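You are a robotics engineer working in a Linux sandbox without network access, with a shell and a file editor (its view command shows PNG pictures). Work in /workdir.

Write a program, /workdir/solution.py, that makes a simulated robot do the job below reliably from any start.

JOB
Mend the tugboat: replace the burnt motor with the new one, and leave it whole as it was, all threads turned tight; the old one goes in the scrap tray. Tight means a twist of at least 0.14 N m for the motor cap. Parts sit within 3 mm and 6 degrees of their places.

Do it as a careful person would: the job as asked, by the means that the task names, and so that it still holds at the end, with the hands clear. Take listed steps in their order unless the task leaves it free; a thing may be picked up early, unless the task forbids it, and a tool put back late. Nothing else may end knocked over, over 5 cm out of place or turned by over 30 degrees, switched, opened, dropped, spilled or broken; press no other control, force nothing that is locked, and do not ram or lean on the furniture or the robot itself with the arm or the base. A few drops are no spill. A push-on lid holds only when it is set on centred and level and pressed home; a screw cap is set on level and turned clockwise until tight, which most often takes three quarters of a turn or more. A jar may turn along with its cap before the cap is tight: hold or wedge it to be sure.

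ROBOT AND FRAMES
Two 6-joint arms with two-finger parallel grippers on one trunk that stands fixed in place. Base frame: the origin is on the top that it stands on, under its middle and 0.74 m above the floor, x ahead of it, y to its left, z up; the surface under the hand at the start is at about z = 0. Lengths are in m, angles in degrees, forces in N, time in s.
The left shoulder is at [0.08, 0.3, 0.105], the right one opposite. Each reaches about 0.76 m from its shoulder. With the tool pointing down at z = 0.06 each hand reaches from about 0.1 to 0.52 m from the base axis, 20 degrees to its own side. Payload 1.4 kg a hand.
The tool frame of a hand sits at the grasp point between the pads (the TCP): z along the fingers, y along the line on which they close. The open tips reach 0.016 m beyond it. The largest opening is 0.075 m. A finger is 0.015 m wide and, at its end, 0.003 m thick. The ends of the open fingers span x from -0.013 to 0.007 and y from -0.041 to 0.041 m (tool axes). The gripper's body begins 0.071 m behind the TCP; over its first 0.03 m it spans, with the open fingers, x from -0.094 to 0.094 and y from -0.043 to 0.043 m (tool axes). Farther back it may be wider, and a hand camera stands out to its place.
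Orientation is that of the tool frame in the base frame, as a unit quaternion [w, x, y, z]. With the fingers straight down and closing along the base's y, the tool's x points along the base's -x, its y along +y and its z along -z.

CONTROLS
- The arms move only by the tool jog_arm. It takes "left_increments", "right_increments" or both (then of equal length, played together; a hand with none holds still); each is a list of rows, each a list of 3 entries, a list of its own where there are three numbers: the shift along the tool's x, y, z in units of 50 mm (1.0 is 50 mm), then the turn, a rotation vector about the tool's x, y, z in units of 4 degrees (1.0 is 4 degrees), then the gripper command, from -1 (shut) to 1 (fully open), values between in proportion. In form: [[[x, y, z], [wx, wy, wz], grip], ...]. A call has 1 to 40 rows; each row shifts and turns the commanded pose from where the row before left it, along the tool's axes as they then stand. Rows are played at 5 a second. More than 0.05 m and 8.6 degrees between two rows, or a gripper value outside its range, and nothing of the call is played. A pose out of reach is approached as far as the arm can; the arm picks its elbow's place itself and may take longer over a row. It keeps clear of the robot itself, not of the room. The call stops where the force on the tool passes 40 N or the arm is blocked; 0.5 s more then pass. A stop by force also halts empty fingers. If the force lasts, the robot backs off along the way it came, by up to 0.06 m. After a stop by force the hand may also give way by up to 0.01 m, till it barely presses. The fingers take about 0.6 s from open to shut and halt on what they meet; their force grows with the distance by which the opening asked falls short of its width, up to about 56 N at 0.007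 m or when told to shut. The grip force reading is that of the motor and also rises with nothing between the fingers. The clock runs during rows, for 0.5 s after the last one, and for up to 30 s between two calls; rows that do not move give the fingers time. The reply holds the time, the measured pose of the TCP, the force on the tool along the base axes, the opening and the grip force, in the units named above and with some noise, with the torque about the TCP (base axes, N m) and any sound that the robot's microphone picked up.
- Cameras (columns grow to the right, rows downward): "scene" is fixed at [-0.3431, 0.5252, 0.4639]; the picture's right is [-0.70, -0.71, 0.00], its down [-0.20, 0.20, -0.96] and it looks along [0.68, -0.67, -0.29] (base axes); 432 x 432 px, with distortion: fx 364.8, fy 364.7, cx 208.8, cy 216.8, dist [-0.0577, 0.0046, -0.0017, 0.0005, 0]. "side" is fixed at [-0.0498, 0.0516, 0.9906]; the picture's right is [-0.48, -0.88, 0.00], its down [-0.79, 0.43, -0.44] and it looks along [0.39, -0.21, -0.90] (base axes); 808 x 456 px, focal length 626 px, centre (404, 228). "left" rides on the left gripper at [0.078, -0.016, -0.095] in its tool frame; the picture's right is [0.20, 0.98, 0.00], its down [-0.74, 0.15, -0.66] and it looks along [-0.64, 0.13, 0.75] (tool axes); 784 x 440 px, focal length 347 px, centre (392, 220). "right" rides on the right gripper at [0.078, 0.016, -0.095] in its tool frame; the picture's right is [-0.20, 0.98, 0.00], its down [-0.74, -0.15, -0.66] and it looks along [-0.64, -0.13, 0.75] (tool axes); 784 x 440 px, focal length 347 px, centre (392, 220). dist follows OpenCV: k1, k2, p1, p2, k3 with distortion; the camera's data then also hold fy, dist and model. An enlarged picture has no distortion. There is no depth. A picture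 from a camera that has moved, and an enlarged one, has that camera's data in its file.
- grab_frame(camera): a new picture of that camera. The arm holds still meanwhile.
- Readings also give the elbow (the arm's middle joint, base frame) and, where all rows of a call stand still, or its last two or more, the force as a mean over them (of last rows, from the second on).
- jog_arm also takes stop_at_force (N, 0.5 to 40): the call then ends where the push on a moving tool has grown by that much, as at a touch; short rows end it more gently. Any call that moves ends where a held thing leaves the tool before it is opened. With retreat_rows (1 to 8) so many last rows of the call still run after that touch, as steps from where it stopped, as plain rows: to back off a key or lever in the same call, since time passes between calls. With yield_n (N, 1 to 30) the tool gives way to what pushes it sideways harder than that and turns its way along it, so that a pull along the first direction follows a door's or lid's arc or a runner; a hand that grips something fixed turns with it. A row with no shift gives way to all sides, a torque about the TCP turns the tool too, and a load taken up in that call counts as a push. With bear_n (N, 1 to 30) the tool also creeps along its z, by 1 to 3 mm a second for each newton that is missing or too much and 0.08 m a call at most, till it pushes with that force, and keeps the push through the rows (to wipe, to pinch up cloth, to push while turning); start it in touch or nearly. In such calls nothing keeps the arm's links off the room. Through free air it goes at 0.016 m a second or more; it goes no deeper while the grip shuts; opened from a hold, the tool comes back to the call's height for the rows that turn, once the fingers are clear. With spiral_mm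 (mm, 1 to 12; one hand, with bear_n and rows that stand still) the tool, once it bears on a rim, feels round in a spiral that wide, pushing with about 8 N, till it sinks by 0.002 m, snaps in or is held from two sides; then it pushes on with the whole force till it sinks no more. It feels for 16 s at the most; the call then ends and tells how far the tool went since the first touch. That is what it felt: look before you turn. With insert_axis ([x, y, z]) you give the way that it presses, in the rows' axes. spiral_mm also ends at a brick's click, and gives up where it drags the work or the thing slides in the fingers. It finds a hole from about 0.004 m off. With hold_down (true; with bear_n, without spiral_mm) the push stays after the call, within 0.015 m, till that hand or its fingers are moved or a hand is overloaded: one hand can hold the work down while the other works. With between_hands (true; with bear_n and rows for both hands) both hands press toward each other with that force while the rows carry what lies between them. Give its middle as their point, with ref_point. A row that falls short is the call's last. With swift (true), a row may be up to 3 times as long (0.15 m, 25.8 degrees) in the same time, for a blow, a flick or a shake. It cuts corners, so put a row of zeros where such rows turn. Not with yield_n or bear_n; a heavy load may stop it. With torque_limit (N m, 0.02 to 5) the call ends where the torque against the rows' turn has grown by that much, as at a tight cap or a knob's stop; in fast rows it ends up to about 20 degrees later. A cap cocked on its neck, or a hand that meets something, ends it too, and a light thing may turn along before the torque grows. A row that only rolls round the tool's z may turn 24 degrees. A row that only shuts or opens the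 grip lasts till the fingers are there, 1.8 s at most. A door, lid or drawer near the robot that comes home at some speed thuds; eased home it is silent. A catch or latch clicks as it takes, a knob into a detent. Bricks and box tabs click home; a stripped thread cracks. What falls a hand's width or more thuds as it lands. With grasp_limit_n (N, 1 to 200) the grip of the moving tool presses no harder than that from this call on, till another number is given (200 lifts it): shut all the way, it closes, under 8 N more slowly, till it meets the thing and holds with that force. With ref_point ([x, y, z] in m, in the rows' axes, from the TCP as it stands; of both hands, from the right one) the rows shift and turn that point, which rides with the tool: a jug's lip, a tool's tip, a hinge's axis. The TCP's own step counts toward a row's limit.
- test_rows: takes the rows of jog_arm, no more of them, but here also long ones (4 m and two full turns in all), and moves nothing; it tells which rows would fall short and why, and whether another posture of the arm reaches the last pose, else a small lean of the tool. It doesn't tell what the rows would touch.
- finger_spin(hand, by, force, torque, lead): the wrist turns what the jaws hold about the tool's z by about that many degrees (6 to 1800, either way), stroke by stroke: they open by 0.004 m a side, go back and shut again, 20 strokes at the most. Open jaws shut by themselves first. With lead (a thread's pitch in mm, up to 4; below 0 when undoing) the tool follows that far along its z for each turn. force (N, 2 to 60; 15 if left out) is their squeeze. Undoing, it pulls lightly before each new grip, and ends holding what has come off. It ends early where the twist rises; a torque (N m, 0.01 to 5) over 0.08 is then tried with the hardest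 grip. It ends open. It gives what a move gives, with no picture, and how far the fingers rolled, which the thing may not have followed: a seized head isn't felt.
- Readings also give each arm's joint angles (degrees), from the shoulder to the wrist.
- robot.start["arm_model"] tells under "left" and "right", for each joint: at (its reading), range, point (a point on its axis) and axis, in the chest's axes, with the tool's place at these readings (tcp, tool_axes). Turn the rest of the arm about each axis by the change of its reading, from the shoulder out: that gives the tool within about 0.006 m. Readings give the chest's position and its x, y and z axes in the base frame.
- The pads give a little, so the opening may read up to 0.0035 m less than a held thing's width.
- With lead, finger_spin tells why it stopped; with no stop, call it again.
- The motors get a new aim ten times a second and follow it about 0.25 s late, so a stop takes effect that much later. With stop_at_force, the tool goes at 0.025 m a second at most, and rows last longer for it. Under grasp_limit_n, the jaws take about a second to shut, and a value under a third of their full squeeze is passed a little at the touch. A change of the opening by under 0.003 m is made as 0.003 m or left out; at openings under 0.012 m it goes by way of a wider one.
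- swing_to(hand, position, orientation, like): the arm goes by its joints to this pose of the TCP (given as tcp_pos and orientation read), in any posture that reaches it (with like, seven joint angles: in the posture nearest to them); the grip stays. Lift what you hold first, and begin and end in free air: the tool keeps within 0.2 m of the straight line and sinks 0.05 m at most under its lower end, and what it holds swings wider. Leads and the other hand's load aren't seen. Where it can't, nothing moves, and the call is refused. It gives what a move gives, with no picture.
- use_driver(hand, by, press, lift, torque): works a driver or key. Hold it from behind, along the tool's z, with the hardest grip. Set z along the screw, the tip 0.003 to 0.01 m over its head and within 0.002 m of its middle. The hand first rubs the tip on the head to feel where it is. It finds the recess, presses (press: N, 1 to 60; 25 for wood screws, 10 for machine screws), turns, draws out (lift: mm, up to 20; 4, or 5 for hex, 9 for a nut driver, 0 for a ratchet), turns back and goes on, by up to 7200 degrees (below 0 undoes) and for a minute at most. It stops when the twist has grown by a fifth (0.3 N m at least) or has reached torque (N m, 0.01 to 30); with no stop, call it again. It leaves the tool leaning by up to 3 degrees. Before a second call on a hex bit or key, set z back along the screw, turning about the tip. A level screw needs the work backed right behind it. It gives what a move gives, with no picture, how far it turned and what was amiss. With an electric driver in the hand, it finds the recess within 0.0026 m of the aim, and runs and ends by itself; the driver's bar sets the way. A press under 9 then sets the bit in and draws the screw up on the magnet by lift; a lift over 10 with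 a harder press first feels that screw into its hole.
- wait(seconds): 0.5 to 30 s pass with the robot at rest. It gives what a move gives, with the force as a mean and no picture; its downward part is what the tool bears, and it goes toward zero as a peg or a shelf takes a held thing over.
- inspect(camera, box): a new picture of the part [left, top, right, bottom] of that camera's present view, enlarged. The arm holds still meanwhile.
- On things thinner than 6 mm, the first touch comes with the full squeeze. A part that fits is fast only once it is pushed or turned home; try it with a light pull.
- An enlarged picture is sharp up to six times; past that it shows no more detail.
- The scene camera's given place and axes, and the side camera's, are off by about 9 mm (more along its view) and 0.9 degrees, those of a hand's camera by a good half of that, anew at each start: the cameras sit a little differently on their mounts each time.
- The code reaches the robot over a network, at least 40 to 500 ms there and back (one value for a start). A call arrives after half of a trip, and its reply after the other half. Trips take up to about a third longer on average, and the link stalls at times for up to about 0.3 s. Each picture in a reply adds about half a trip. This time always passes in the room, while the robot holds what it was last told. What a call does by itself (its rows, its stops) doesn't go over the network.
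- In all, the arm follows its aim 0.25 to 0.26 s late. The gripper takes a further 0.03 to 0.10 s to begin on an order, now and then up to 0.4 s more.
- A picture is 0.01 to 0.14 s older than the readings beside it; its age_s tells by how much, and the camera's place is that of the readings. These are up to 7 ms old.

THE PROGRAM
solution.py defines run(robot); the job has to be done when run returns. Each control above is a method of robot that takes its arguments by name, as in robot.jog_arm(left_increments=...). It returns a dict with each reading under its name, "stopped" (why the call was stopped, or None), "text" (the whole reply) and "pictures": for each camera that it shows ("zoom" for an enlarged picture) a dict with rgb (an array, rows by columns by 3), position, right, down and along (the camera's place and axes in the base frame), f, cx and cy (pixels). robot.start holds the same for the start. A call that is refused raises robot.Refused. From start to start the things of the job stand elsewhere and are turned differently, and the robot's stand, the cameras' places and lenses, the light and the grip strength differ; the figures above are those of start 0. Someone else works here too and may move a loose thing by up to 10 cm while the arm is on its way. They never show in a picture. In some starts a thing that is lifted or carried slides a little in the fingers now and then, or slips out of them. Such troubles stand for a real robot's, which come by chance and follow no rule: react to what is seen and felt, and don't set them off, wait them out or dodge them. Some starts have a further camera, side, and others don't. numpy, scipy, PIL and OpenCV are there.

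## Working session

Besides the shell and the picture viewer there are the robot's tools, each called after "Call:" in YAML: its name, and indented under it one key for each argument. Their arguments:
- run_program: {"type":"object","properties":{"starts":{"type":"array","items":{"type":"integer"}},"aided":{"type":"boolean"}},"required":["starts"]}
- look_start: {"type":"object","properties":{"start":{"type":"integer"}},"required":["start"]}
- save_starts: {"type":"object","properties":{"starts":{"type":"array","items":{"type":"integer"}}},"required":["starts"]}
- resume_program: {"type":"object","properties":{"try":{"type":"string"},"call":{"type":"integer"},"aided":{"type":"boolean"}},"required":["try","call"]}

Start 0 reads:
time: 0.0
left_tcp_pos: [0.3998, 0.2924, 0.1169]
left_orientation: [0.002, -0.003, 1.0, -0.009]
left_ft_force: [-0.6, -0.3, 0.5]
left_wrist_torque: [0.02, -0.05, -0.02]
left_gripper_width: 0.075
left_grip_force: 0.0
left_joint angles: [0.7, 24.9, 0.0, 75.9, 78.9, 89.0, 0.9]
left_elbow: [0.1908, 0.2979, 0.3452]
right_tcp_pos: [0.4008, -0.2913, 0.1244]
right_orientation: [0.002, 0.004, 1.0, 0.011]
right_ft_force: [-0.9, -0.2, -0.3]
right_wrist_torque: [0.04, -0.01, -0.07]
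right_gripper_width: 0.075
right_grip_force: 0.1
right_joint angles: [0.7, 25.2, 0.0, 73.8, 80.8, 88.7, 1.2]
right_elbow: [0.1931, -0.2978, 0.3439]
chest position: [-0.0001, -0.0001, 0.1048]
chest axes: [[1.0, 0.0, 0.0], [0.0, 1.0, 0.0], [0.0, 0.0, 1.0]]
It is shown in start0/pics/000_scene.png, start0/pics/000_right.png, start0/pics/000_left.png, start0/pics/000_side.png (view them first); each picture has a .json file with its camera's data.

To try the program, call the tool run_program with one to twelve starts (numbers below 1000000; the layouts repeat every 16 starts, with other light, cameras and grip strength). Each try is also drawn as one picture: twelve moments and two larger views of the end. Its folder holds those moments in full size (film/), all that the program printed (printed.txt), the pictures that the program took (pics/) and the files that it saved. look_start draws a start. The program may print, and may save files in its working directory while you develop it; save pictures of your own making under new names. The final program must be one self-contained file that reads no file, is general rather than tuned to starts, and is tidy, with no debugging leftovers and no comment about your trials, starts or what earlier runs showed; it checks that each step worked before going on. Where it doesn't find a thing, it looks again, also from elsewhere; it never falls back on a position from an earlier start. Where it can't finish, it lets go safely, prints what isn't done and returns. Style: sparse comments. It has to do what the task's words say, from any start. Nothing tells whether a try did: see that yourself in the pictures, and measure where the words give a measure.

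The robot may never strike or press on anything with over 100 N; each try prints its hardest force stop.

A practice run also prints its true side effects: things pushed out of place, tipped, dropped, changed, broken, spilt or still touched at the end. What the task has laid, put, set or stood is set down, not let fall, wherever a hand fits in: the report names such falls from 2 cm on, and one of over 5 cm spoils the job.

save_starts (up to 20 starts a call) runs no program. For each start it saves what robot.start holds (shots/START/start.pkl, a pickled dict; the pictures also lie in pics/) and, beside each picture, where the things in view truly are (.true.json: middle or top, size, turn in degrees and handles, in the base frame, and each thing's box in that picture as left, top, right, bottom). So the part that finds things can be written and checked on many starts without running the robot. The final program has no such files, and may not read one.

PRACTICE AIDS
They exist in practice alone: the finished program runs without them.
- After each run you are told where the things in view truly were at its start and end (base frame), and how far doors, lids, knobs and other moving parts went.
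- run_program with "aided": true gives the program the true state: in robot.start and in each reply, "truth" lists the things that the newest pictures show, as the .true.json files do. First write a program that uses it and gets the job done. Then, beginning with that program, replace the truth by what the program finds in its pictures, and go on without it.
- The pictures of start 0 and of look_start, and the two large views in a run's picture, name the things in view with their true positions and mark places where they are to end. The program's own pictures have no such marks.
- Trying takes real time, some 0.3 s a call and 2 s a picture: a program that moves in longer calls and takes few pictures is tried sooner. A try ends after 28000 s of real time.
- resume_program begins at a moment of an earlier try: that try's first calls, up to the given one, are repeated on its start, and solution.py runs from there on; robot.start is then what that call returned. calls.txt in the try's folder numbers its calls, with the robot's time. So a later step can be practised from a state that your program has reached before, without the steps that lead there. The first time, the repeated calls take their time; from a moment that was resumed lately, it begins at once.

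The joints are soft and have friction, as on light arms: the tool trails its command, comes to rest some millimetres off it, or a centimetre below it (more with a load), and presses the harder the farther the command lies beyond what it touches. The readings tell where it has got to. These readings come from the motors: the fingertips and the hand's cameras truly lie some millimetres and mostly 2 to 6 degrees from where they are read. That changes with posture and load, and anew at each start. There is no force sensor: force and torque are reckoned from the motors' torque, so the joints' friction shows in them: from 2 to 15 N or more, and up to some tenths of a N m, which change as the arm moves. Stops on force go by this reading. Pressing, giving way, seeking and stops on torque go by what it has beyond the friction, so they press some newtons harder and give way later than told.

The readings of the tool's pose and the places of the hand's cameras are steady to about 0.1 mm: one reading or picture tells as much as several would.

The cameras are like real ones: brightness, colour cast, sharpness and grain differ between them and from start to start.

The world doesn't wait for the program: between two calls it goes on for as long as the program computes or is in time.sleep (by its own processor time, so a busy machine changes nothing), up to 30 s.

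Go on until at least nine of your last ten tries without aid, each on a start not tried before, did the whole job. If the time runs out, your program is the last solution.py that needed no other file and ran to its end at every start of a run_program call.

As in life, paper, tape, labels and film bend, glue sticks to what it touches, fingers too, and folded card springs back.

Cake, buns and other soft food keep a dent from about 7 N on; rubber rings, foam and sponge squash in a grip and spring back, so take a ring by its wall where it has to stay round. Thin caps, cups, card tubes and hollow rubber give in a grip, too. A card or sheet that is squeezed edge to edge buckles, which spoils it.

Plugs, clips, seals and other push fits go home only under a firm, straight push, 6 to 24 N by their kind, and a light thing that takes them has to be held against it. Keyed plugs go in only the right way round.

```bash
cd /workdir; ls -laR . | head -60; nproc; free -g; python3 -c "import cv2, numpy, scipy; print(cv2.__version__, numpy.__version__, scipy.__version__)"; python3 --version
```

```text
.:
total 16
drwxr-xr-x  4 agent agent 4096 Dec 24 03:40 .
drwxr-xr-x 22 root  root  4096 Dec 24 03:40 ..
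drwxr-xr-x  2 agent agent 4096 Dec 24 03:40 pics
drwxr-xr-x  3 agent agent 4096 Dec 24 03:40 start0

./pics:
total 8
drwxr-xr-x 2 agent agent 4096 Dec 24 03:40 .
drwxr-xr-x 4 agent agent 4096 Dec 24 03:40 ..

./start0:
total 12
drwxr-xr-x 3 agent agent 4096 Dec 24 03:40 .
drwxr-xr-x 4 agent agent 4096 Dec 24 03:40 ..
drwxr-xr-x 2 agent agent 4096 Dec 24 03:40 pics

./start0/pics:
total 1688
drwxr-xr-x 2 agent agent   4096 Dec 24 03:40 .
drwxr-xr-x 3 agent agent   4096 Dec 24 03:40 ..
-rw-r--r-- 1 agent agent    198 Jan  1  1970 000_left.json
-rw-r--r-- 1 agent agent 555958 Jan  1  1970 000_left.png
-rw-r--r-- 1 agent agent    200 Jan  1  1970 000_right.json
-rw-r--r-- 1 agent agent 402521 Jan  1  1970 000_right.png
-rw-r--r-- 1 agent agent    278 Jan  1  1970 000_scene.json
-rw-r--r-- 1 agent agent 264359 Jan  1  1970 000_scene.png
-rw-r--r-- 1 agent agent    199 Jan  1  1970 000_side.json
-rw-r--r-- 1 agent agent 472899 Jan  1  1970 000_side.png
2
               total        used        free      shared  buff/cache   available
Mem:               3           0           3           0           0           3
Swap:              0           0           0
4.12.0 2.3.5 1.16.1
Python 3.13.15
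```

View /workdir/start0/pics/000_scene.png

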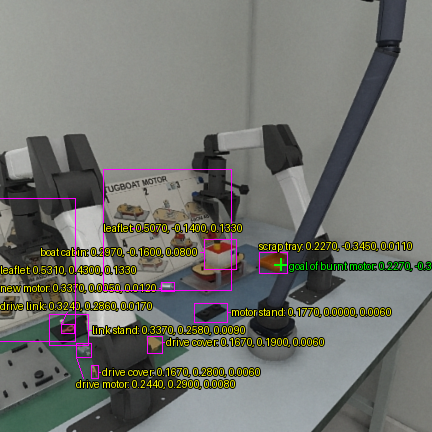

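View /workdir/start0/pics/000_right.png

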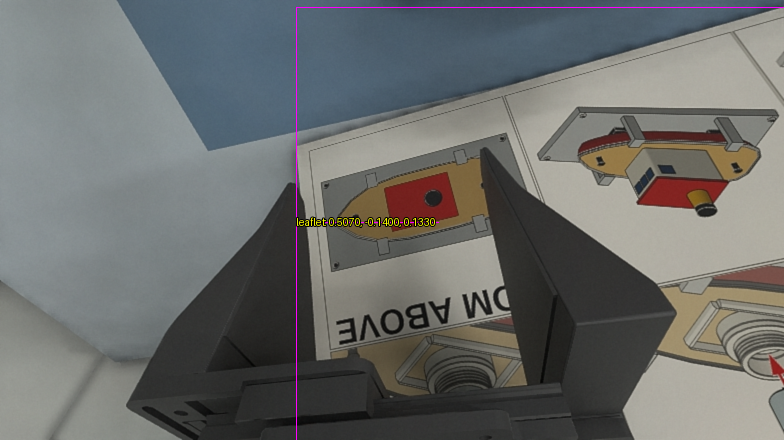

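View /workdir/start0/pics/000_left.png

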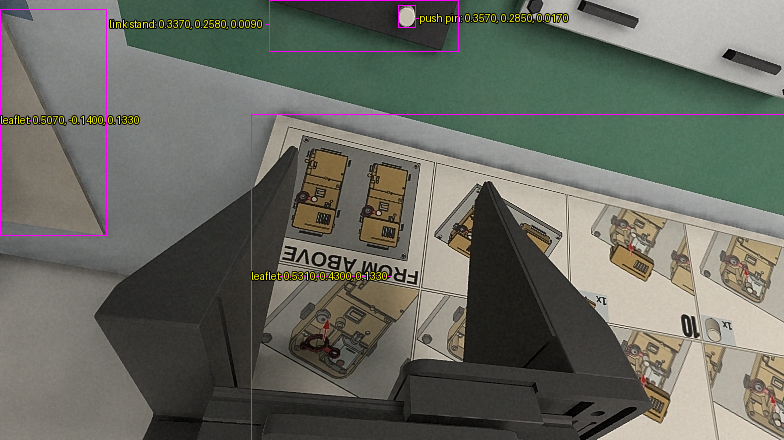

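View /workdir/start0/pics/000_side.png

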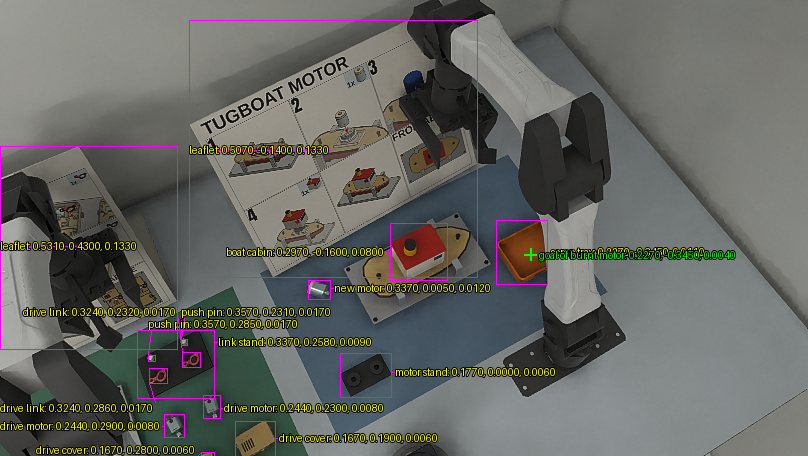

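Call:
save_starts:
  starts: [0,1,2,3,4,5,6,7,8,9,10,11,12,13,14,15]

```text
shots/0: start.pkl, pics/000_scene.true.json, pics/000_right.true.json, pics/000_left.true.json, pics/000_side.true.json
shots/1: start.pkl, pics/000_scene.true.json, pics/000_right.true.json, pics/000_left.true.json, pics/000_side.true.json
shots/2: start.pkl, pics/000_scene.true.json, pics/000_right.true.json, pics/000_left.true.json, pics/000_side.true.json
shots/3: start.pkl, pics/000_scene.true.json, pics/000_right.true.json, pics/000_left.true.json, pics/000_side.true.json
shots/4: start.pkl, pics/000_scene.true.json, pics/000_right.true.json, pics/000_left.true.json, pics/000_side.true.json
shots/5: start.pkl, pics/000_scene.true.json, pics/000_right.true.json, pics/000_left.true.json, pics/000_side.true.json
shots/6: start.pkl, pics/000_scene.true.json, pics/000_right.true.json, pics/000_left.true.json, pics/000_side.true.json
shots/7: start.pkl, pics/000_scene.true.json, pics/000_right.true.json, pics/000_left.true.json, pics/000_side.true.json
shots/8: start.pkl, pics/000_scene.true.json, pics/000_right.true.json, pics/000_left.true.json, pics/000_side.true.json
shots/9: start.pkl, pics/000_scene.true.json, pics/000_right.true.json, pics/000_left.true.json, pics/000_side.true.json
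shots/10: start.pkl, pics/000_scene.true.json, pics/000_right.true.json, pics/000_left.true.json, pics/000_side.true.json
shots/11: start.pkl, pics/000_scene.true.json, pics/000_right.true.json, pics/000_left.true.json, pics/000_side.true.json
shots/12: start.pkl, pics/000_scene.true.json, pics/000_right.true.json, pics/000_left.true.json, pics/000_side.true.json
shots/13: start.pkl, pics/000_scene.true.json, pics/000_right.true.json, pics/000_left.true.json, pics/000_side.true.json
shots/14: start.pkl, pics/000_scene.true.json, pics/000_right.true.json, pics/000_left.true.json, pics/000_side.true.json
shots/15: start.pkl, pics/000_scene.true.json, pics/000_right.true.json, pics/000_left.true.json, pics/000_side.true.json
```

```bash
cd /workdir; cat start0/pics/*.json; ls -R shots | head -40
```

```text
{"position": [0.3207, 0.2779, 0.2112], "right": [-0.2078, 0.978, -0.0185], "down": [0.7351, 0.1686, 0.6567], "along": [0.6453, 0.1228, -0.7539], "f": 347.1, "cx": 392.0, "cy": 220.0, "age_s": 0.051}{"position": [0.3225, -0.2772, 0.2198], "right": [0.2107, 0.9772, 0.0228], "down": [0.7348, -0.1737, 0.6556], "along": [0.6447, -0.1214, -0.7547], "f": 347.1, "cx": 392.0, "cy": 220.0, "age_s": 0.031}{"position": [-0.3431, 0.5252, 0.4639], "right": [-0.7029, -0.7113, 0.0], "down": [-0.2049, 0.2025, -0.9576], "along": [0.6811, -0.6731, -0.2881], "f": 364.8, "cx": 208.8, "cy": 216.8, "fy": 364.7, "dist": [-0.0577, 0.0046, -0.0017, 0.0005, 0], "model": "radial", "age_s": 0.11}{"position": [-0.0498, 0.0516, 0.9906], "right": [-0.476, -0.8794, 0.0], "down": [-0.7901, 0.4276, -0.4393], "along": [0.3863, -0.2091, -0.8984], "f": 626.4, "cx": 404.0, "cy": 228.0, "age_s": 0.116}shots:
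0
1
10
11
12
13
14
15
2
3
4
5
6
7
8
9

shots/0:
pics
start.pkl

shots/0/pics:
000_left.json
000_left.png
000_left.true.json
000_right.json
000_right.png
000_right.true.json
000_scene.json
000_scene.png
000_scene.true.json
000_side.json
000_side.png
000_side.true.json

shots/1:
pics
start.pkl
```

```bash
cd /workdir; python3 -c "
import pickle,json
s=pickle.load(open('shots/0/start.pkl','rb'))
for k,v in s.items():
    if k=='pictures':
        for c,p in v.items(): print(c,{a:(b if a!='rgb' else b.shape) for a,b in p.items()})
    else: print(k,repr(v))
print(open('shots/0/pics/000_side.true.json').read())
"
python3 - <<'E'
import json
for i in range(16):
    d={}
    for c in ['scene','side','left','right']:
        t=json.load(open(f'/workdir/shots/{i}/pics/000_{c}.true.json'))
        if i==0 and c=='scene': print(type(t))
E
```

```text
stopped None
text 'time: 0.0\nleft_tcp_pos: [0.3998, 0.2924, 0.1169]\nleft_orientation: [0.002, -0.003, 1.0, -0.009]\nleft_ft_force: [-0.6, -0.3, 0.5]\nleft_wrist_torque: [0.02, -0.05, -0.02]\nleft_gripper_width: 0.075\nleft_grip_force: 0.0\nleft_joint angles: [0.7, 24.9, 0.0, 75.9, 78.9, 89.0, 0.9]\nleft_elbow: [0.1908, 0.2979, 0.3452]\nright_tcp_pos: [0.4008, -0.2913, 0.1244]\nright_orientation: [0.002, 0.004, 1.0, 0.011]\nright_ft_force: [-0.9, -0.2, -0.3]\nright_wrist_torque: [0.04, -0.01, -0.07]\nright_gripper_width: 0.075\nright_grip_force: 0.1\nright_joint angles: [0.7, 25.2, 0.0, 73.8, 80.8, 88.7, 1.2]\nright_elbow: [0.1931, -0.2978, 0.3439]\nchest position: [-0.0001, -0.0001, 0.1048]\nchest axes: [[1.0, 0.0, 0.0], [0.0, 1.0, 0.0], [0.0, 0.0, 1.0]]'
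time 0.0
left_tcp_pos [0.3998, 0.2924, 0.1169]
left_orientation [0.002, -0.003, 1.0, -0.009]
left_ft_force [-0.6, -0.3, 0.5]
left_wrist_torque [0.02, -0.05, -0.02]
left_gripper_width 0.075
left_grip_force 0.0
left_joint angles [0.7, 24.9, 0.0, 75.9, 78.9, 89.0, 0.9]
left_elbow [0.1908, 0.2979, 0.3452]
right_tcp_pos [0.4008, -0.2913, 0.1244]
right_orientation [0.002, 0.004, 1.0, 0.011]
right_ft_force [-0.9, -0.2, -0.3]
right_wrist_torque [0.04, -0.01, -0.07]
right_gripper_width 0.075
right_grip_force 0.1
right_joint angles [0.7, 25.2, 0.0, 73.8, 80.8, 88.7, 1.2]
right_elbow [0.1931, -0.2978, 0.3439]
chest position [-0.0001, -0.0001, 0.1048]
chest axes [[1.0, 0.0, 0.0], [0.0, 1.0, 0.0], [0.0, 0.0, 1.0]]
scene {'position': array([-0.3431,  0.5252,  0.4639]), 'right': array([-0.7029, -0.7113,  0.    ]), 'down': array([-0.2049,  0.2025, -0.9576]), 'along': array([ 0.6811, -0.6731, -0.2881]), 'f': 364.8, 'cx': 208.8, 'cy': 216.8, 'fy': 364.7, 'dist': array([-0.0577,  0.0046, -0.0017,  0.0005,  0.    ]), 'model': 'radial', 'age_s': 0.11, 'rgb': (432, 432, 3)}
right {'position': array([ 0.3225, -0.2772,  0.2198]), 'right': array([0.2107, 0.9772, 0.0228]), 'down': array([ 0.7348, -0.1737,  0.6556]), 'along': array([ 0.6447, -0.1214, -0.7547]), 'f': 347.1, 'cx': 392.0, 'cy': 220.0, 'age_s': 0.031, 'rgb': (440, 784, 3)}
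left {'position': array([0.3207, 0.2779, 0.2112]), 'right': array([-0.2078,  0.978 , -0.0185]), 'down': array([0.7351, 0.1686, 0.6567]), 'along': array([ 0.6453,  0.1228, -0.7539]), 'f': 347.1, 'cx': 392.0, 'cy': 220.0, 'age_s': 0.051, 'rgb': (440, 784, 3)}
side {'position': array([-0.0498,  0.0516,  0.9906]), 'right': array([-0.476 , -0.8794,  0.    ]), 'down': array([-0.7901,  0.4276, -0.4393]), 'along': array([ 0.3863, -0.2091, -0.8984]), 'f': 626.4, 'cx': 404.0, 'cy': 228.0, 'age_s': 0.116, 'rgb': (456, 808, 3)}
arm_model {'left': {'at': [0.65, 24.89, 0.0, 75.94, 78.94, 88.96, 0.91], 'range': [[-148.0, 173.0], [-88.0, 118.0], [0.0, 0.0], [2.0, 175.0], [-88.0, 88.0], [2.0, 178.0], [-118.0, 118.0]], 'point': [[0.06, 0.3, -0.0409], [0.08, 0.2997, 0.0], [0.08, 0.2997, 0.0], [0.1911, 0.2985, 0.2395], [0.443, 0.2956, 0.2524], [0.4828, 0.2952, 0.1786], [0.4434, 0.295, 0.1431]], 'axis': [[0.0, 0.0, -1.0], [0.0114, 0.9999, 0.0], [0.0, 0.0, 0.0], [0.0114, 0.9999, 0.0], [0.0114, 0.9999, 0.0], [0.9999, -0.0114, 0.004], [-0.0038, 0.0181, 0.9998]], 'slides': [False, False, False, False, False, False, False], 'tcp': [0.3999, 0.2924, 0.012], 'tool_axes': [[-1.0, -0.0044, -0.0037], [-0.0044, 0.9998, -0.0181], [0.0038, -0.0181, -0.9998]]}, 'right': {'at': [0.66, 25.24, 0.0, 73.77, 80.78, 88.73, 1.16], 'range': [[-148.0, 173.0], [-88.0, 118.0], [0.0, 0.0], [2.0, 175.0], [-88.0, 88.0], [2.0, 178.0], [-118.0, 118.0]], 'point': [[0.06, -0.3, -0.0409], [0.08, -0.2997, 0.0], [0.08, -0.2997, 0.0], [0.1926, -0.2985, 0.2388], [0.4439, -0.2956, 0.2597], [0.4837, -0.2952, 0.1858], [0.4443, -0.2948, 0.1504]], 'axis': [[0.0, 0.0, 1.0], [-0.0114, 0.9999, 0.0], [0.0, 0.0, 0.0], [-0.0114, 0.9999, 0.0], [-0.0114, 0.9999, 0.0], [-0.9999, -0.0114, -0.0036], [0.0033, 0.0223, -0.9997]], 'slides': [False,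 False, False, False, False, False, False], 'tcp': [0.4007, -0.2915, 0.0193], 'tool_axes': [[-1.0, 0.0087, -0.0031], [0.0087, 0.9997, 0.0223], [0.0033, 0.0223, -0.9997]]}}
{"time_s": 0.0, "things": [{"name": "new motor", "centre": [0.337, 0.005, 0.012], "size": [0.024, 0.024, 0.035], "yaw": -49.0, "tilt": 90, "foot_top_z": [-0.002, 0.026], "box": [308, 280, 330, 299]}, {"name": "boat cabin", "centre": [0.297, -0.16, 0.08], "size": [0.074, 0.054, 0.072], "yaw": -90.0, "tilt": 0, "foot_top_z": [0.044, 0.116], "box": [390, 223, 447, 280]}, {"name": "scrap tray", "top": [0.227, -0.345, 0.004], "size": [0.088, 0.068], "yaw": -90.0}, {"name": "push pin", "centre": [0.357, 0.285, 0.017], "size": [0.008, 0.008, 0.013], "yaw": -90.0, "tilt": 0, "foot_top_z": [0.01, 0.023], "box": [148, 355, 155, 361]}, {"name": "push pin", "centre": [0.357, 0.231, 0.017], "size": [0.008, 0.008, 0.013], "yaw": -90.0, "tilt": 0, "foot_top_z": [0.01, 0.023], "box": [181, 339, 187, 345]}, {"name": "drive link", "centre": [0.324, 0.286, 0.017], "size": [0.028, 0.019, 0.003], "yaw": -90.0, "tilt": 0, "foot_top_z": [0.015, 0.018], "box": [149, 368, 167, 383]}, {"name": "link stand", "centre": [0.337, 0.258, 0.009], "size": [0.104, 0.068, 0.018], "yaw": -90.0, "tilt": 0, "foot_top_z": [0.0, 0.018], "box": [137, 330, 214, 398]}, {"name": "drive link", "centre": [0.324, 0.232, 0.017], "size": [0.028, 0.019, 0.003], "yaw": -90.0, "tilt": 0, "foot_top_z": [0.015, 0.018], "box": [182, 352, 200, 367]}, {"name": "leaflet", "centre": [0.507, -0.14, 0.133], "size": [0.42, 0.193, 0.265], "yaw": -86.0, "tilt": 0, "foot_top_z": [0.0, 0.265], "box": [189, 20, 477, 277]}, {"name": "leaflet", "centre": [0.531, 0.43, 0.133], "size": [0.42, 0.193, 0.265], "yaw": -90.0, "tilt": 0, "foot_top_z": [0.0, 0.265], "box": [0, 146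, 177, 349]}, {"name": "drive motor", "centre": [0.244, 0.29, 0.008], "size": [0.02, 0.037, 0.015], "yaw": -84.0, "tilt": 0, "foot_top_z": [0.0, 0.015], "box": [164, 414, 184, 437]}, {"name": "drive motor", "centre": [0.244, 0.23, 0.008], "size": [0.02, 0.037, 0.015], "yaw": -94.0, "tilt": 0, "foot_top_z": [0.0, 0.015], "box": [203, 395, 220, 418]}, {"name": "scrap tray", "centre": [0.227, -0.345, 0.011], "size": [0.1, 0.08, 0.022], "yaw": -90.0, "tilt": 0, "foot_top_z": [0.0, 0.022], "box": [496, 220, 547, 284]}, {"name": "drive cover", "centre": [0.167, 0.28, 0.006], "size": [0.056, 0.037, 0.012], "yaw": -94.0, "tilt": 0, "foot_top_z": [0.0, 0.013], "box": [201, 452, 214, 456]}, {"name": "drive cover", "centre": [0.167, 0.19, 0.006], "size": [0.056, 0.037, 0.012], "yaw": -87.0, "tilt": 0, "foot_top_z": [0.0, 0.013], "box": [235, 421, 275, 456]}, {"name": "motor stand", "centre": [0.177, 0.0, 0.006], "size": [0.072, 0.04, 0.012], "yaw": -90.0, "tilt": 0, "foot_top_z": [0.0, 0.012], "box": [340, 353, 391, 397]}]}
<class 'dict'>
```

```bash
cd /workdir; python3 - <<'E'
import json,pickle
for i in range(16):
    d={}
    s=pickle.load(open(f'shots/{i}/start.pkl','rb'))
    print('==',i,list(s['pictures']),s['left_tcp_pos'],s['right_tcp_pos'],s['chest position'], {c:(p['rgb'].shape,p['f']) for c,p in s['pictures'].items()})
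    for c in ['scene','side','left','right']:
        t=json.load(open(f'/workdir/shots/{i}/pics/000_{c}.true.json'))
        for th in t['things']:
            th=dict(th); th.pop('box',None)
            d[json.dumps(th)]=th
    for k,th in sorted(d.items()):
        if th['name'] in('push pin','drive link','drive motor','drive cover','link stand'): continue
        print('  ',th['name'],th.get('centre',th.get('top')),th['size'],th['yaw'],th.get('tilt'))
E
```

```text
== 0 ['scene', 'right', 'left', 'side'] [0.3998, 0.2924, 0.1169] [0.4008, -0.2913, 0.1244] [-0.0001, -0.0001, 0.1048] {'scene': ((432, 432, 3), 364.8), 'right': ((440, 784, 3), 347.1), 'left': ((440, 784, 3), 347.1), 'side': ((456, 808, 3), 626.4)}
   boat cabin [0.297, -0.16, 0.08] [0.074, 0.054, 0.072] -90.0 0
   leaflet [0.507, -0.14, 0.133] [0.42, 0.193, 0.265] -86.0 0
   leaflet [0.531, 0.43, 0.133] [0.42, 0.193, 0.265] -90.0 0
   motor stand [0.177, 0.0, 0.006] [0.072, 0.04, 0.012] -90.0 0
   new motor [0.337, 0.005, 0.012] [0.024, 0.024, 0.035] -49.0 90
   scrap tray [0.227, -0.345, 0.011] [0.1, 0.08, 0.022] -90.0 0
   scrap tray [0.227, -0.345, 0.004] [0.088, 0.068] -90.0 None
== 1 ['scene', 'right', 'left', 'side'] [0.3987, 0.2929, 0.1152] [0.3998, -0.2938, 0.1219] [0.0, -0.0, 0.1052] {'scene': ((432, 432, 3), 558.3), 'right': ((440, 784, 3), 347.1), 'left': ((440, 784, 3), 347.1), 'side': ((456, 808, 3), 447.4)}
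   boat cabin [0.297, -0.11, 0.08] [0.074, 0.054, 0.072] -90.0 0
   leaflet [0.516, -0.015, 0.133] [0.42, 0.193, 0.265] -92.0 0
   leaflet [0.531, 0.48, 0.133] [0.42, 0.193, 0.265] -90.0 0
   motor stand [0.177, 0.05, 0.006] [0.072, 0.04, 0.012] -90.0 0
   new motor [0.138, -0.001, 0.012] [0.024, 0.024, 0.035] -52.0 90
   scrap tray [0.194, -0.107, 0.011] [0.1, 0.08, 0.022] 93.0 0
   scrap tray [0.194, -0.107, 0.004] [0.088, 0.068] 93.0 None
== 2 ['scene', 'right', 'left', 'side'] [0.31, 0.2927, 0.2924] [0.3081, -0.2938, 0.1249] [0.0001, 0.0, 0.1049] {'scene': ((432, 432, 3), 402.2), 'right': ((440, 784, 3), 347.1), 'left': ((440, 784, 3), 347.1), 'side': ((456, 808, 3), 626.4)}
   boat cabin [0.217, 0.132, 0.08] [0.074, 0.054, 0.072] -45.0 0
   leaflet [0.394, 0.236, 0.133] [0.42, 0.193, 0.265] -57.0 0
   motor stand [0.019, 0.161, 0.006] [0.072, 0.04, 0.012] -45.0 0
   new motor [0.073, 0.104, 0.018] [0.024, 0.024, 0.035] 86.0 0
   scrap tray [0.298, -0.048, 0.011] [0.1, 0.08, 0.022] -45.0 0
   scrap tray [0.298, -0.048, 0.004] [0.088, 0.068] -45.0 None
== 3 ['scene', 'right', 'left', 'side'] [0.4001, 0.2929, 0.1153] [0.3992, -0.2925, 0.1225] [-0.0001, 0.0001, 0.1049] {'scene': ((432, 432, 3), 492.5), 'right': ((440, 784, 3), 347.1), 'left': ((440, 784, 3), 347.1), 'side': ((456, 808, 3), 623.8)}
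   boat cabin [0.397, 0.09, 0.08] [0.074, 0.054, 0.072] -90.0 0
   leaflet [0.599, 0.0, 0.133] [0.42, 0.193, 0.265] -92.0 0
   leaflet [0.631, 0.68, 0.133] [0.42, 0.193, 0.265] -90.0 0
   motor stand [0.277, 0.25, 0.006] [0.072, 0.04, 0.012] -90.0 0
   new motor [0.328, 0.027, 0.018] [0.024, 0.024, 0.035] -168.0 0
   scrap tray [0.327, -0.095, 0.011] [0.1, 0.08, 0.022] -90.0 0
   scrap tray [0.327, -0.095, 0.004] [0.088, 0.068] -90.0 None
== 4 ['scene', 'right', 'left', 'side'] [0.3982, 0.291, 0.1076] [0.3998, -0.2926, 0.1216] [0.0001, 0.0, 0.1051] {'scene': ((432, 432, 3), 558.3), 'right': ((440, 784, 3), 347.1), 'left': ((440, 784, 3), 347.1), 'side': ((456, 808, 3), 450.1)}
   boat cabin [0.397, -0.01, 0.08] [0.074, 0.054, 0.072] -90.0 0
   leaflet [0.611, 0.058, 0.133] [0.42, 0.193, 0.265] -88.0 0
   leaflet [0.631, 0.58, 0.133] [0.42, 0.193, 0.265] -90.0 0
   motor stand [0.277, 0.15, 0.006] [0.072, 0.04, 0.012] -90.0 0
   new motor [0.169, 0.207, 0.018] [0.024, 0.024, 0.035] 82.0 0
   scrap tray [0.327, -0.195, 0.011] [0.1, 0.08, 0.022] -90.0 0
   scrap tray [0.327, -0.195, 0.004] [0.088, 0.068] -90.0 None
== 5 ['scene', 'right', 'left', 'side'] [0.3962, 0.2922, 0.1241] [0.3999, -0.2922, 0.1235] [-0.0, -0.0, 0.1048] {'scene': ((432, 432, 3), 558.3), 'right': ((440, 784, 3), 347.1), 'left': ((440, 784, 3), 347.1), 'side': ((456, 808, 3), 503.5)}
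   boat cabin [0.347, 0.04, 0.08] [0.074, 0.054, 0.072] -90.0 0
   leaflet [0.536, 0.119, 0.133] [0.42, 0.193, 0.265] -81.0 0
   leaflet [0.581, 0.63, 0.133] [0.42, 0.193, 0.265] -90.0 0
   motor stand [0.227, 0.2, 0.006] [0.072, 0.04, 0.012] -90.0 0
   new motor [0.116, 0.103, 0.018] [0.024, 0.024, 0.035] 30.0 0
   scrap tray [0.277, -0.145, 0.011] [0.1, 0.08, 0.022] -90.0 0
   scrap tray [0.277, -0.145, 0.004] [0.088, 0.068] -90.0 None
== 6 ['scene', 'right', 'left', 'side'] [0.3986, 0.2919, 0.1173] [0.3095, -0.2934, 0.1244] [-0.0001, -0.0, 0.105] {'scene': ((432, 432, 3), 558.3), 'right': ((440, 784, 3), 347.1), 'left': ((440, 784, 3), 347.1), 'side': ((456, 808, 3), 626.4)}
   boat cabin [0.297, -0.01, 0.08] [0.074, 0.054, 0.072] -90.0 0
   leaflet [0.482, -0.136, 0.133] [0.42, 0.193, 0.265] -100.0 0
   leaflet [0.531, 0.58, 0.133] [0.42, 0.193, 0.265] -90.0 0
   motor stand [0.177, 0.15, 0.006] [0.072, 0.04, 0.012] -90.0 0
   new motor [0.307, 0.181, 0.018] [0.024, 0.024, 0.035] 24.0 0
   scrap tray [0.227, -0.195, 0.011] [0.1, 0.08, 0.022] -90.0 0
   scrap tray [0.227, -0.195, 0.004] [0.088, 0.068] -90.0 None
== 7 ['scene', 'right', 'left', 'side'] [0.4, 0.2921, 0.1198] [0.3981, -0.2925, 0.1259] [-0.0, 0.0001, 0.1051] {'scene': ((432, 432, 3), 558.3), 'right': ((440, 784, 3), 347.1), 'left': ((440, 784, 3), 347.1), 'side': ((456, 808, 3), 626.4)}
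   boat cabin [0.297, 0.04, 0.08] [0.074, 0.054, 0.072] -90.0 0
   leaflet [0.508, 0.057, 0.133] [0.42, 0.193, 0.265] -94.0 0
   leaflet [0.531, 0.63, 0.133] [0.42, 0.193, 0.265] -90.0 0
   motor stand [0.177, 0.2, 0.006] [0.072, 0.04, 0.012] -90.0 0
   new motor [0.391, 0.028, 0.012] [0.024, 0.024, 0.035] 91.0 90
   scrap tray [0.227, -0.145, 0.011] [0.1, 0.08, 0.022] -90.0 0
   scrap tray [0.227, -0.145, 0.004] [0.088, 0.068] -90.0 None
== 8 ['scene', 'right', 'left', 'side'] [0.3988, 0.292, 0.1066] [0.3996, -0.2921, 0.1247] [0.0001, 0.0002, 0.105] {'scene': ((432, 432, 3), 558.3), 'right': ((440, 784, 3), 347.1), 'left': ((440, 784, 3), 347.1), 'side': ((456, 808, 3), 626.4)}
   boat cabin [0.247, 0.04, 0.08] [0.074, 0.054, 0.072] -90.0 0
   leaflet [0.481, 0.63, 0.133] [0.42, 0.193, 0.265] -90.0 0
   leaflet [0.485, -0.01, 0.133] [0.42, 0.193, 0.265] -87.0 0
   motor stand [0.127, 0.2, 0.006] [0.072, 0.04, 0.012] -90.0 0
   new motor [0.082, 0.009, 0.018] [0.024, 0.024, 0.035] 37.0 0
   scrap tray [0.177, -0.145, 0.011] [0.1, 0.08, 0.022] -90.0 0
   scrap tray [0.177, -0.145, 0.004] [0.088, 0.068] -90.0 None
== 9 ['scene', 'right', 'left', 'side'] [0.4003, 0.293, 0.1146] [0.4008, -0.2934, 0.1228] [0.0001, 0.0001, 0.105] {'scene': ((432, 432, 3), 472.4), 'right': ((440, 784, 3), 347.1), 'left': ((440, 784, 3), 347.1), 'side': ((456, 808, 3), 626.4)}
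   boat cabin [0.347, 0.04, 0.08] [0.074, 0.054, 0.072] -90.0 0
   leaflet [0.554, 0.078, 0.133] [0.42, 0.193, 0.265] -90.0 0
   leaflet [0.581, 0.63, 0.133] [0.42, 0.193, 0.265] -90.0 0
   motor stand [0.227, 0.2, 0.006] [0.072, 0.04, 0.012] -90.0 0
   new motor [0.278, 0.133, 0.018] [0.024, 0.024, 0.035] 121.0 0
   scrap tray [0.277, -0.145, 0.011] [0.1, 0.08, 0.022] -90.0 0
   scrap tray [0.277, -0.145, 0.004] [0.088, 0.068] -90.0 None
== 10 ['scene', 'right', 'left', 'side'] [0.4002, 0.2933, 0.1153] [0.4, -0.2922, 0.1221] [0.0, -0.0, 0.1049] {'scene': ((432, 432, 3), 558.3), 'right': ((440, 784, 3), 347.1), 'left': ((440, 784, 3), 347.1), 'side': ((456, 808, 3), 590.4)}
   boat cabin [0.347, 0.04, 0.08] [0.074, 0.054, 0.072] -90.0 0
   leaflet [0.53, 0.133, 0.133] [0.42, 0.193, 0.265] -90.0 0
   leaflet [0.581, 0.63, 0.133] [0.42, 0.193, 0.265] -90.0 0
   motor stand [0.227, 0.2, 0.006] [0.072, 0.04, 0.012] -90.0 0
   new motor [0.355, 0.186, 0.012] [0.024, 0.024, 0.035] 174.0 90
   scrap tray [0.277, -0.145, 0.011] [0.1, 0.08, 0.022] -90.0 0
   scrap tray [0.277, -0.145, 0.004] [0.088, 0.068] -90.0 None
== 11 ['scene', 'right', 'left', 'side'] [0.4002, 0.2924, 0.1151] [0.3995, -0.2923, 0.1222] [0.0, -0.0001, 0.1051] {'scene': ((432, 432, 3), 558.3), 'right': ((440, 784, 3), 347.1), 'left': ((440, 784, 3), 347.1), 'side': ((456, 808, 3), 590.4)}
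   boat cabin [0.397, -0.01, 0.08] [0.074, 0.054, 0.072] -90.0 0
   leaflet [0.602, -0.085, 0.133] [0.42, 0.193, 0.265] -91.0 0
   leaflet [0.631, 0.58, 0.133] [0.42, 0.193, 0.265] -90.0 0
   motor stand [0.277, 0.15, 0.006] [0.072, 0.04, 0.012] -90.0 0
   new motor [0.375, 0.164, 0.018] [0.024, 0.024, 0.035] -129.0 0
   scrap tray [0.327, -0.195, 0.011] [0.1, 0.08, 0.022] -90.0 0
   scrap tray [0.327, -0.195, 0.004] [0.088, 0.068] -90.0 None
== 12 ['scene', 'right', 'left', 'side'] [0.3993, 0.292, 0.1159] [0.3991, -0.2931, 0.1228] [0.0, -0.0, 0.1051] {'scene': ((432, 432, 3), 558.3), 'right': ((440, 784, 3), 347.1), 'left': ((440, 784, 3), 347.1), 'side': ((456, 808, 3), 505.3)}
   boat cabin [0.397, 0.09, 0.08] [0.074, 0.054, 0.072] -90.0 0
   leaflet [0.596, 0.045, 0.133] [0.42, 0.193, 0.265] -95.0 0
   leaflet [0.631, 0.68, 0.133] [0.42, 0.193, 0.265] -90.0 0
   motor stand [0.277, 0.25, 0.006] [0.072, 0.04, 0.012] -90.0 0
   new motor [0.215, 0.01, 0.018] [0.024, 0.024, 0.035] 7.0 0
   scrap tray [0.327, -0.095, 0.011] [0.1, 0.08, 0.022] -90.0 0
   scrap tray [0.327, -0.095, 0.004] [0.088, 0.068] -90.0 None
== 13 ['scene', 'right', 'left', 'side'] [0.3989, 0.2929, 0.1156] [0.3982, -0.2924, 0.1222] [-0.0001, -0.0001, 0.105] {'scene': ((432, 432, 3), 558.3), 'right': ((440, 784, 3), 347.1), 'left': ((440, 784, 3), 347.1), 'side': ((456, 808, 3), 626.4)}
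   boat cabin [0.397, 0.09, 0.08] [0.074, 0.054, 0.072] -90.0 0
   leaflet [0.607, 0.167, 0.133] [0.42, 0.193, 0.265] -94.0 0
   leaflet [0.631, 0.68, 0.133] [0.42, 0.193, 0.265] -90.0 0
   motor stand [0.277, 0.25, 0.006] [0.072, 0.04, 0.012] -90.0 0
   new motor [0.301, 0.113, 0.012] [0.024, 0.024, 0.035] 92.0 90
   scrap tray [0.327, -0.095, 0.011] [0.1, 0.08, 0.022] -90.0 0
   scrap tray [0.327, -0.095, 0.004] [0.088, 0.068] -90.0 None
== 14 ['scene', 'right', 'left', 'side'] [0.4002, 0.2917, 0.1165] [0.3996, -0.2921, 0.1236] [-0.0001, -0.0001, 0.1051] {'scene': ((432, 432, 3), 382.0), 'right': ((440, 784, 3), 347.1), 'left': ((440, 784, 3), 347.1), 'side': ((456, 808, 3), 626.4)}
   boat cabin [0.297, -0.11, 0.08] [0.074, 0.054, 0.072] -90.0 0
   leaflet [0.511, -0.12, 0.133] [0.42, 0.193, 0.265] -88.0 0
   leaflet [0.531, 0.48, 0.133] [0.42, 0.193, 0.265] -90.0 0
   motor stand [0.177, 0.05, 0.006] [0.072, 0.04, 0.012] -90.0 0
   new motor [0.211, -0.148, 0.012] [0.024, 0.024, 0.035] 101.0 90
   scrap tray [0.227, -0.295, 0.011] [0.1, 0.08, 0.022] -90.0 0
   scrap tray [0.227, -0.295, 0.004] [0.088, 0.068] -90.0 None
== 15 ['scene', 'right', 'left', 'side'] [0.4004, 0.2917, 0.1165] [0.399, -0.2919, 0.1231] [-0.0, -0.0001, 0.105] {'scene': ((432, 432, 3), 558.3), 'right': ((440, 784, 3), 347.1), 'left': ((440, 784, 3), 347.1), 'side': ((456, 808, 3), 626.4)}
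   boat cabin [0.397, 0.09, 0.08] [0.074, 0.054, 0.072] -90.0 0
   leaflet [0.615, -0.048, 0.133] [0.42, 0.193, 0.265] -91.0 0
   leaflet [0.631, 0.68, 0.133] [0.42, 0.193, 0.265] -90.0 0
   motor stand [0.277, 0.25, 0.006] [0.072, 0.04, 0.012] -90.0 0
   new motor [0.281, 0.055, 0.018] [0.024, 0.024, 0.035] -50.0 0
   scrap tray [0.327, -0.095, 0.011] [0.1, 0.08, 0.022] -90.0 0
   scrap tray [0.327, -0.095, 0.004] [0.088, 0.068] -90.0 None
```

```bash
cd /workdir; python3 - <<'E'
from PIL import Image
import pickle
for c,(w,h),cols,name in [('side',(808,456),2,'side'),('scene',(432,432),4,'scene')]:
    for part in range(2 if c=='side' else 1):
        ids=range(8*part,8*part+8) if c=='side' else range(16)
        M=Image.new('RGB',(w*cols,h*(len(ids)//cols)))
        for k,i in enumerate(ids):
            s=pickle.load(open(f'shots/{i}/start.pkl','rb'))
            if c in s['pictures']:
                M.paste(Image.fromarray(s['pictures'][c]['rgb']),(w*(k%cols),h*(k//cols)))
        M.save(f'/tmp/m_{name}{part}.png')
E
```

```text
(no output)
```

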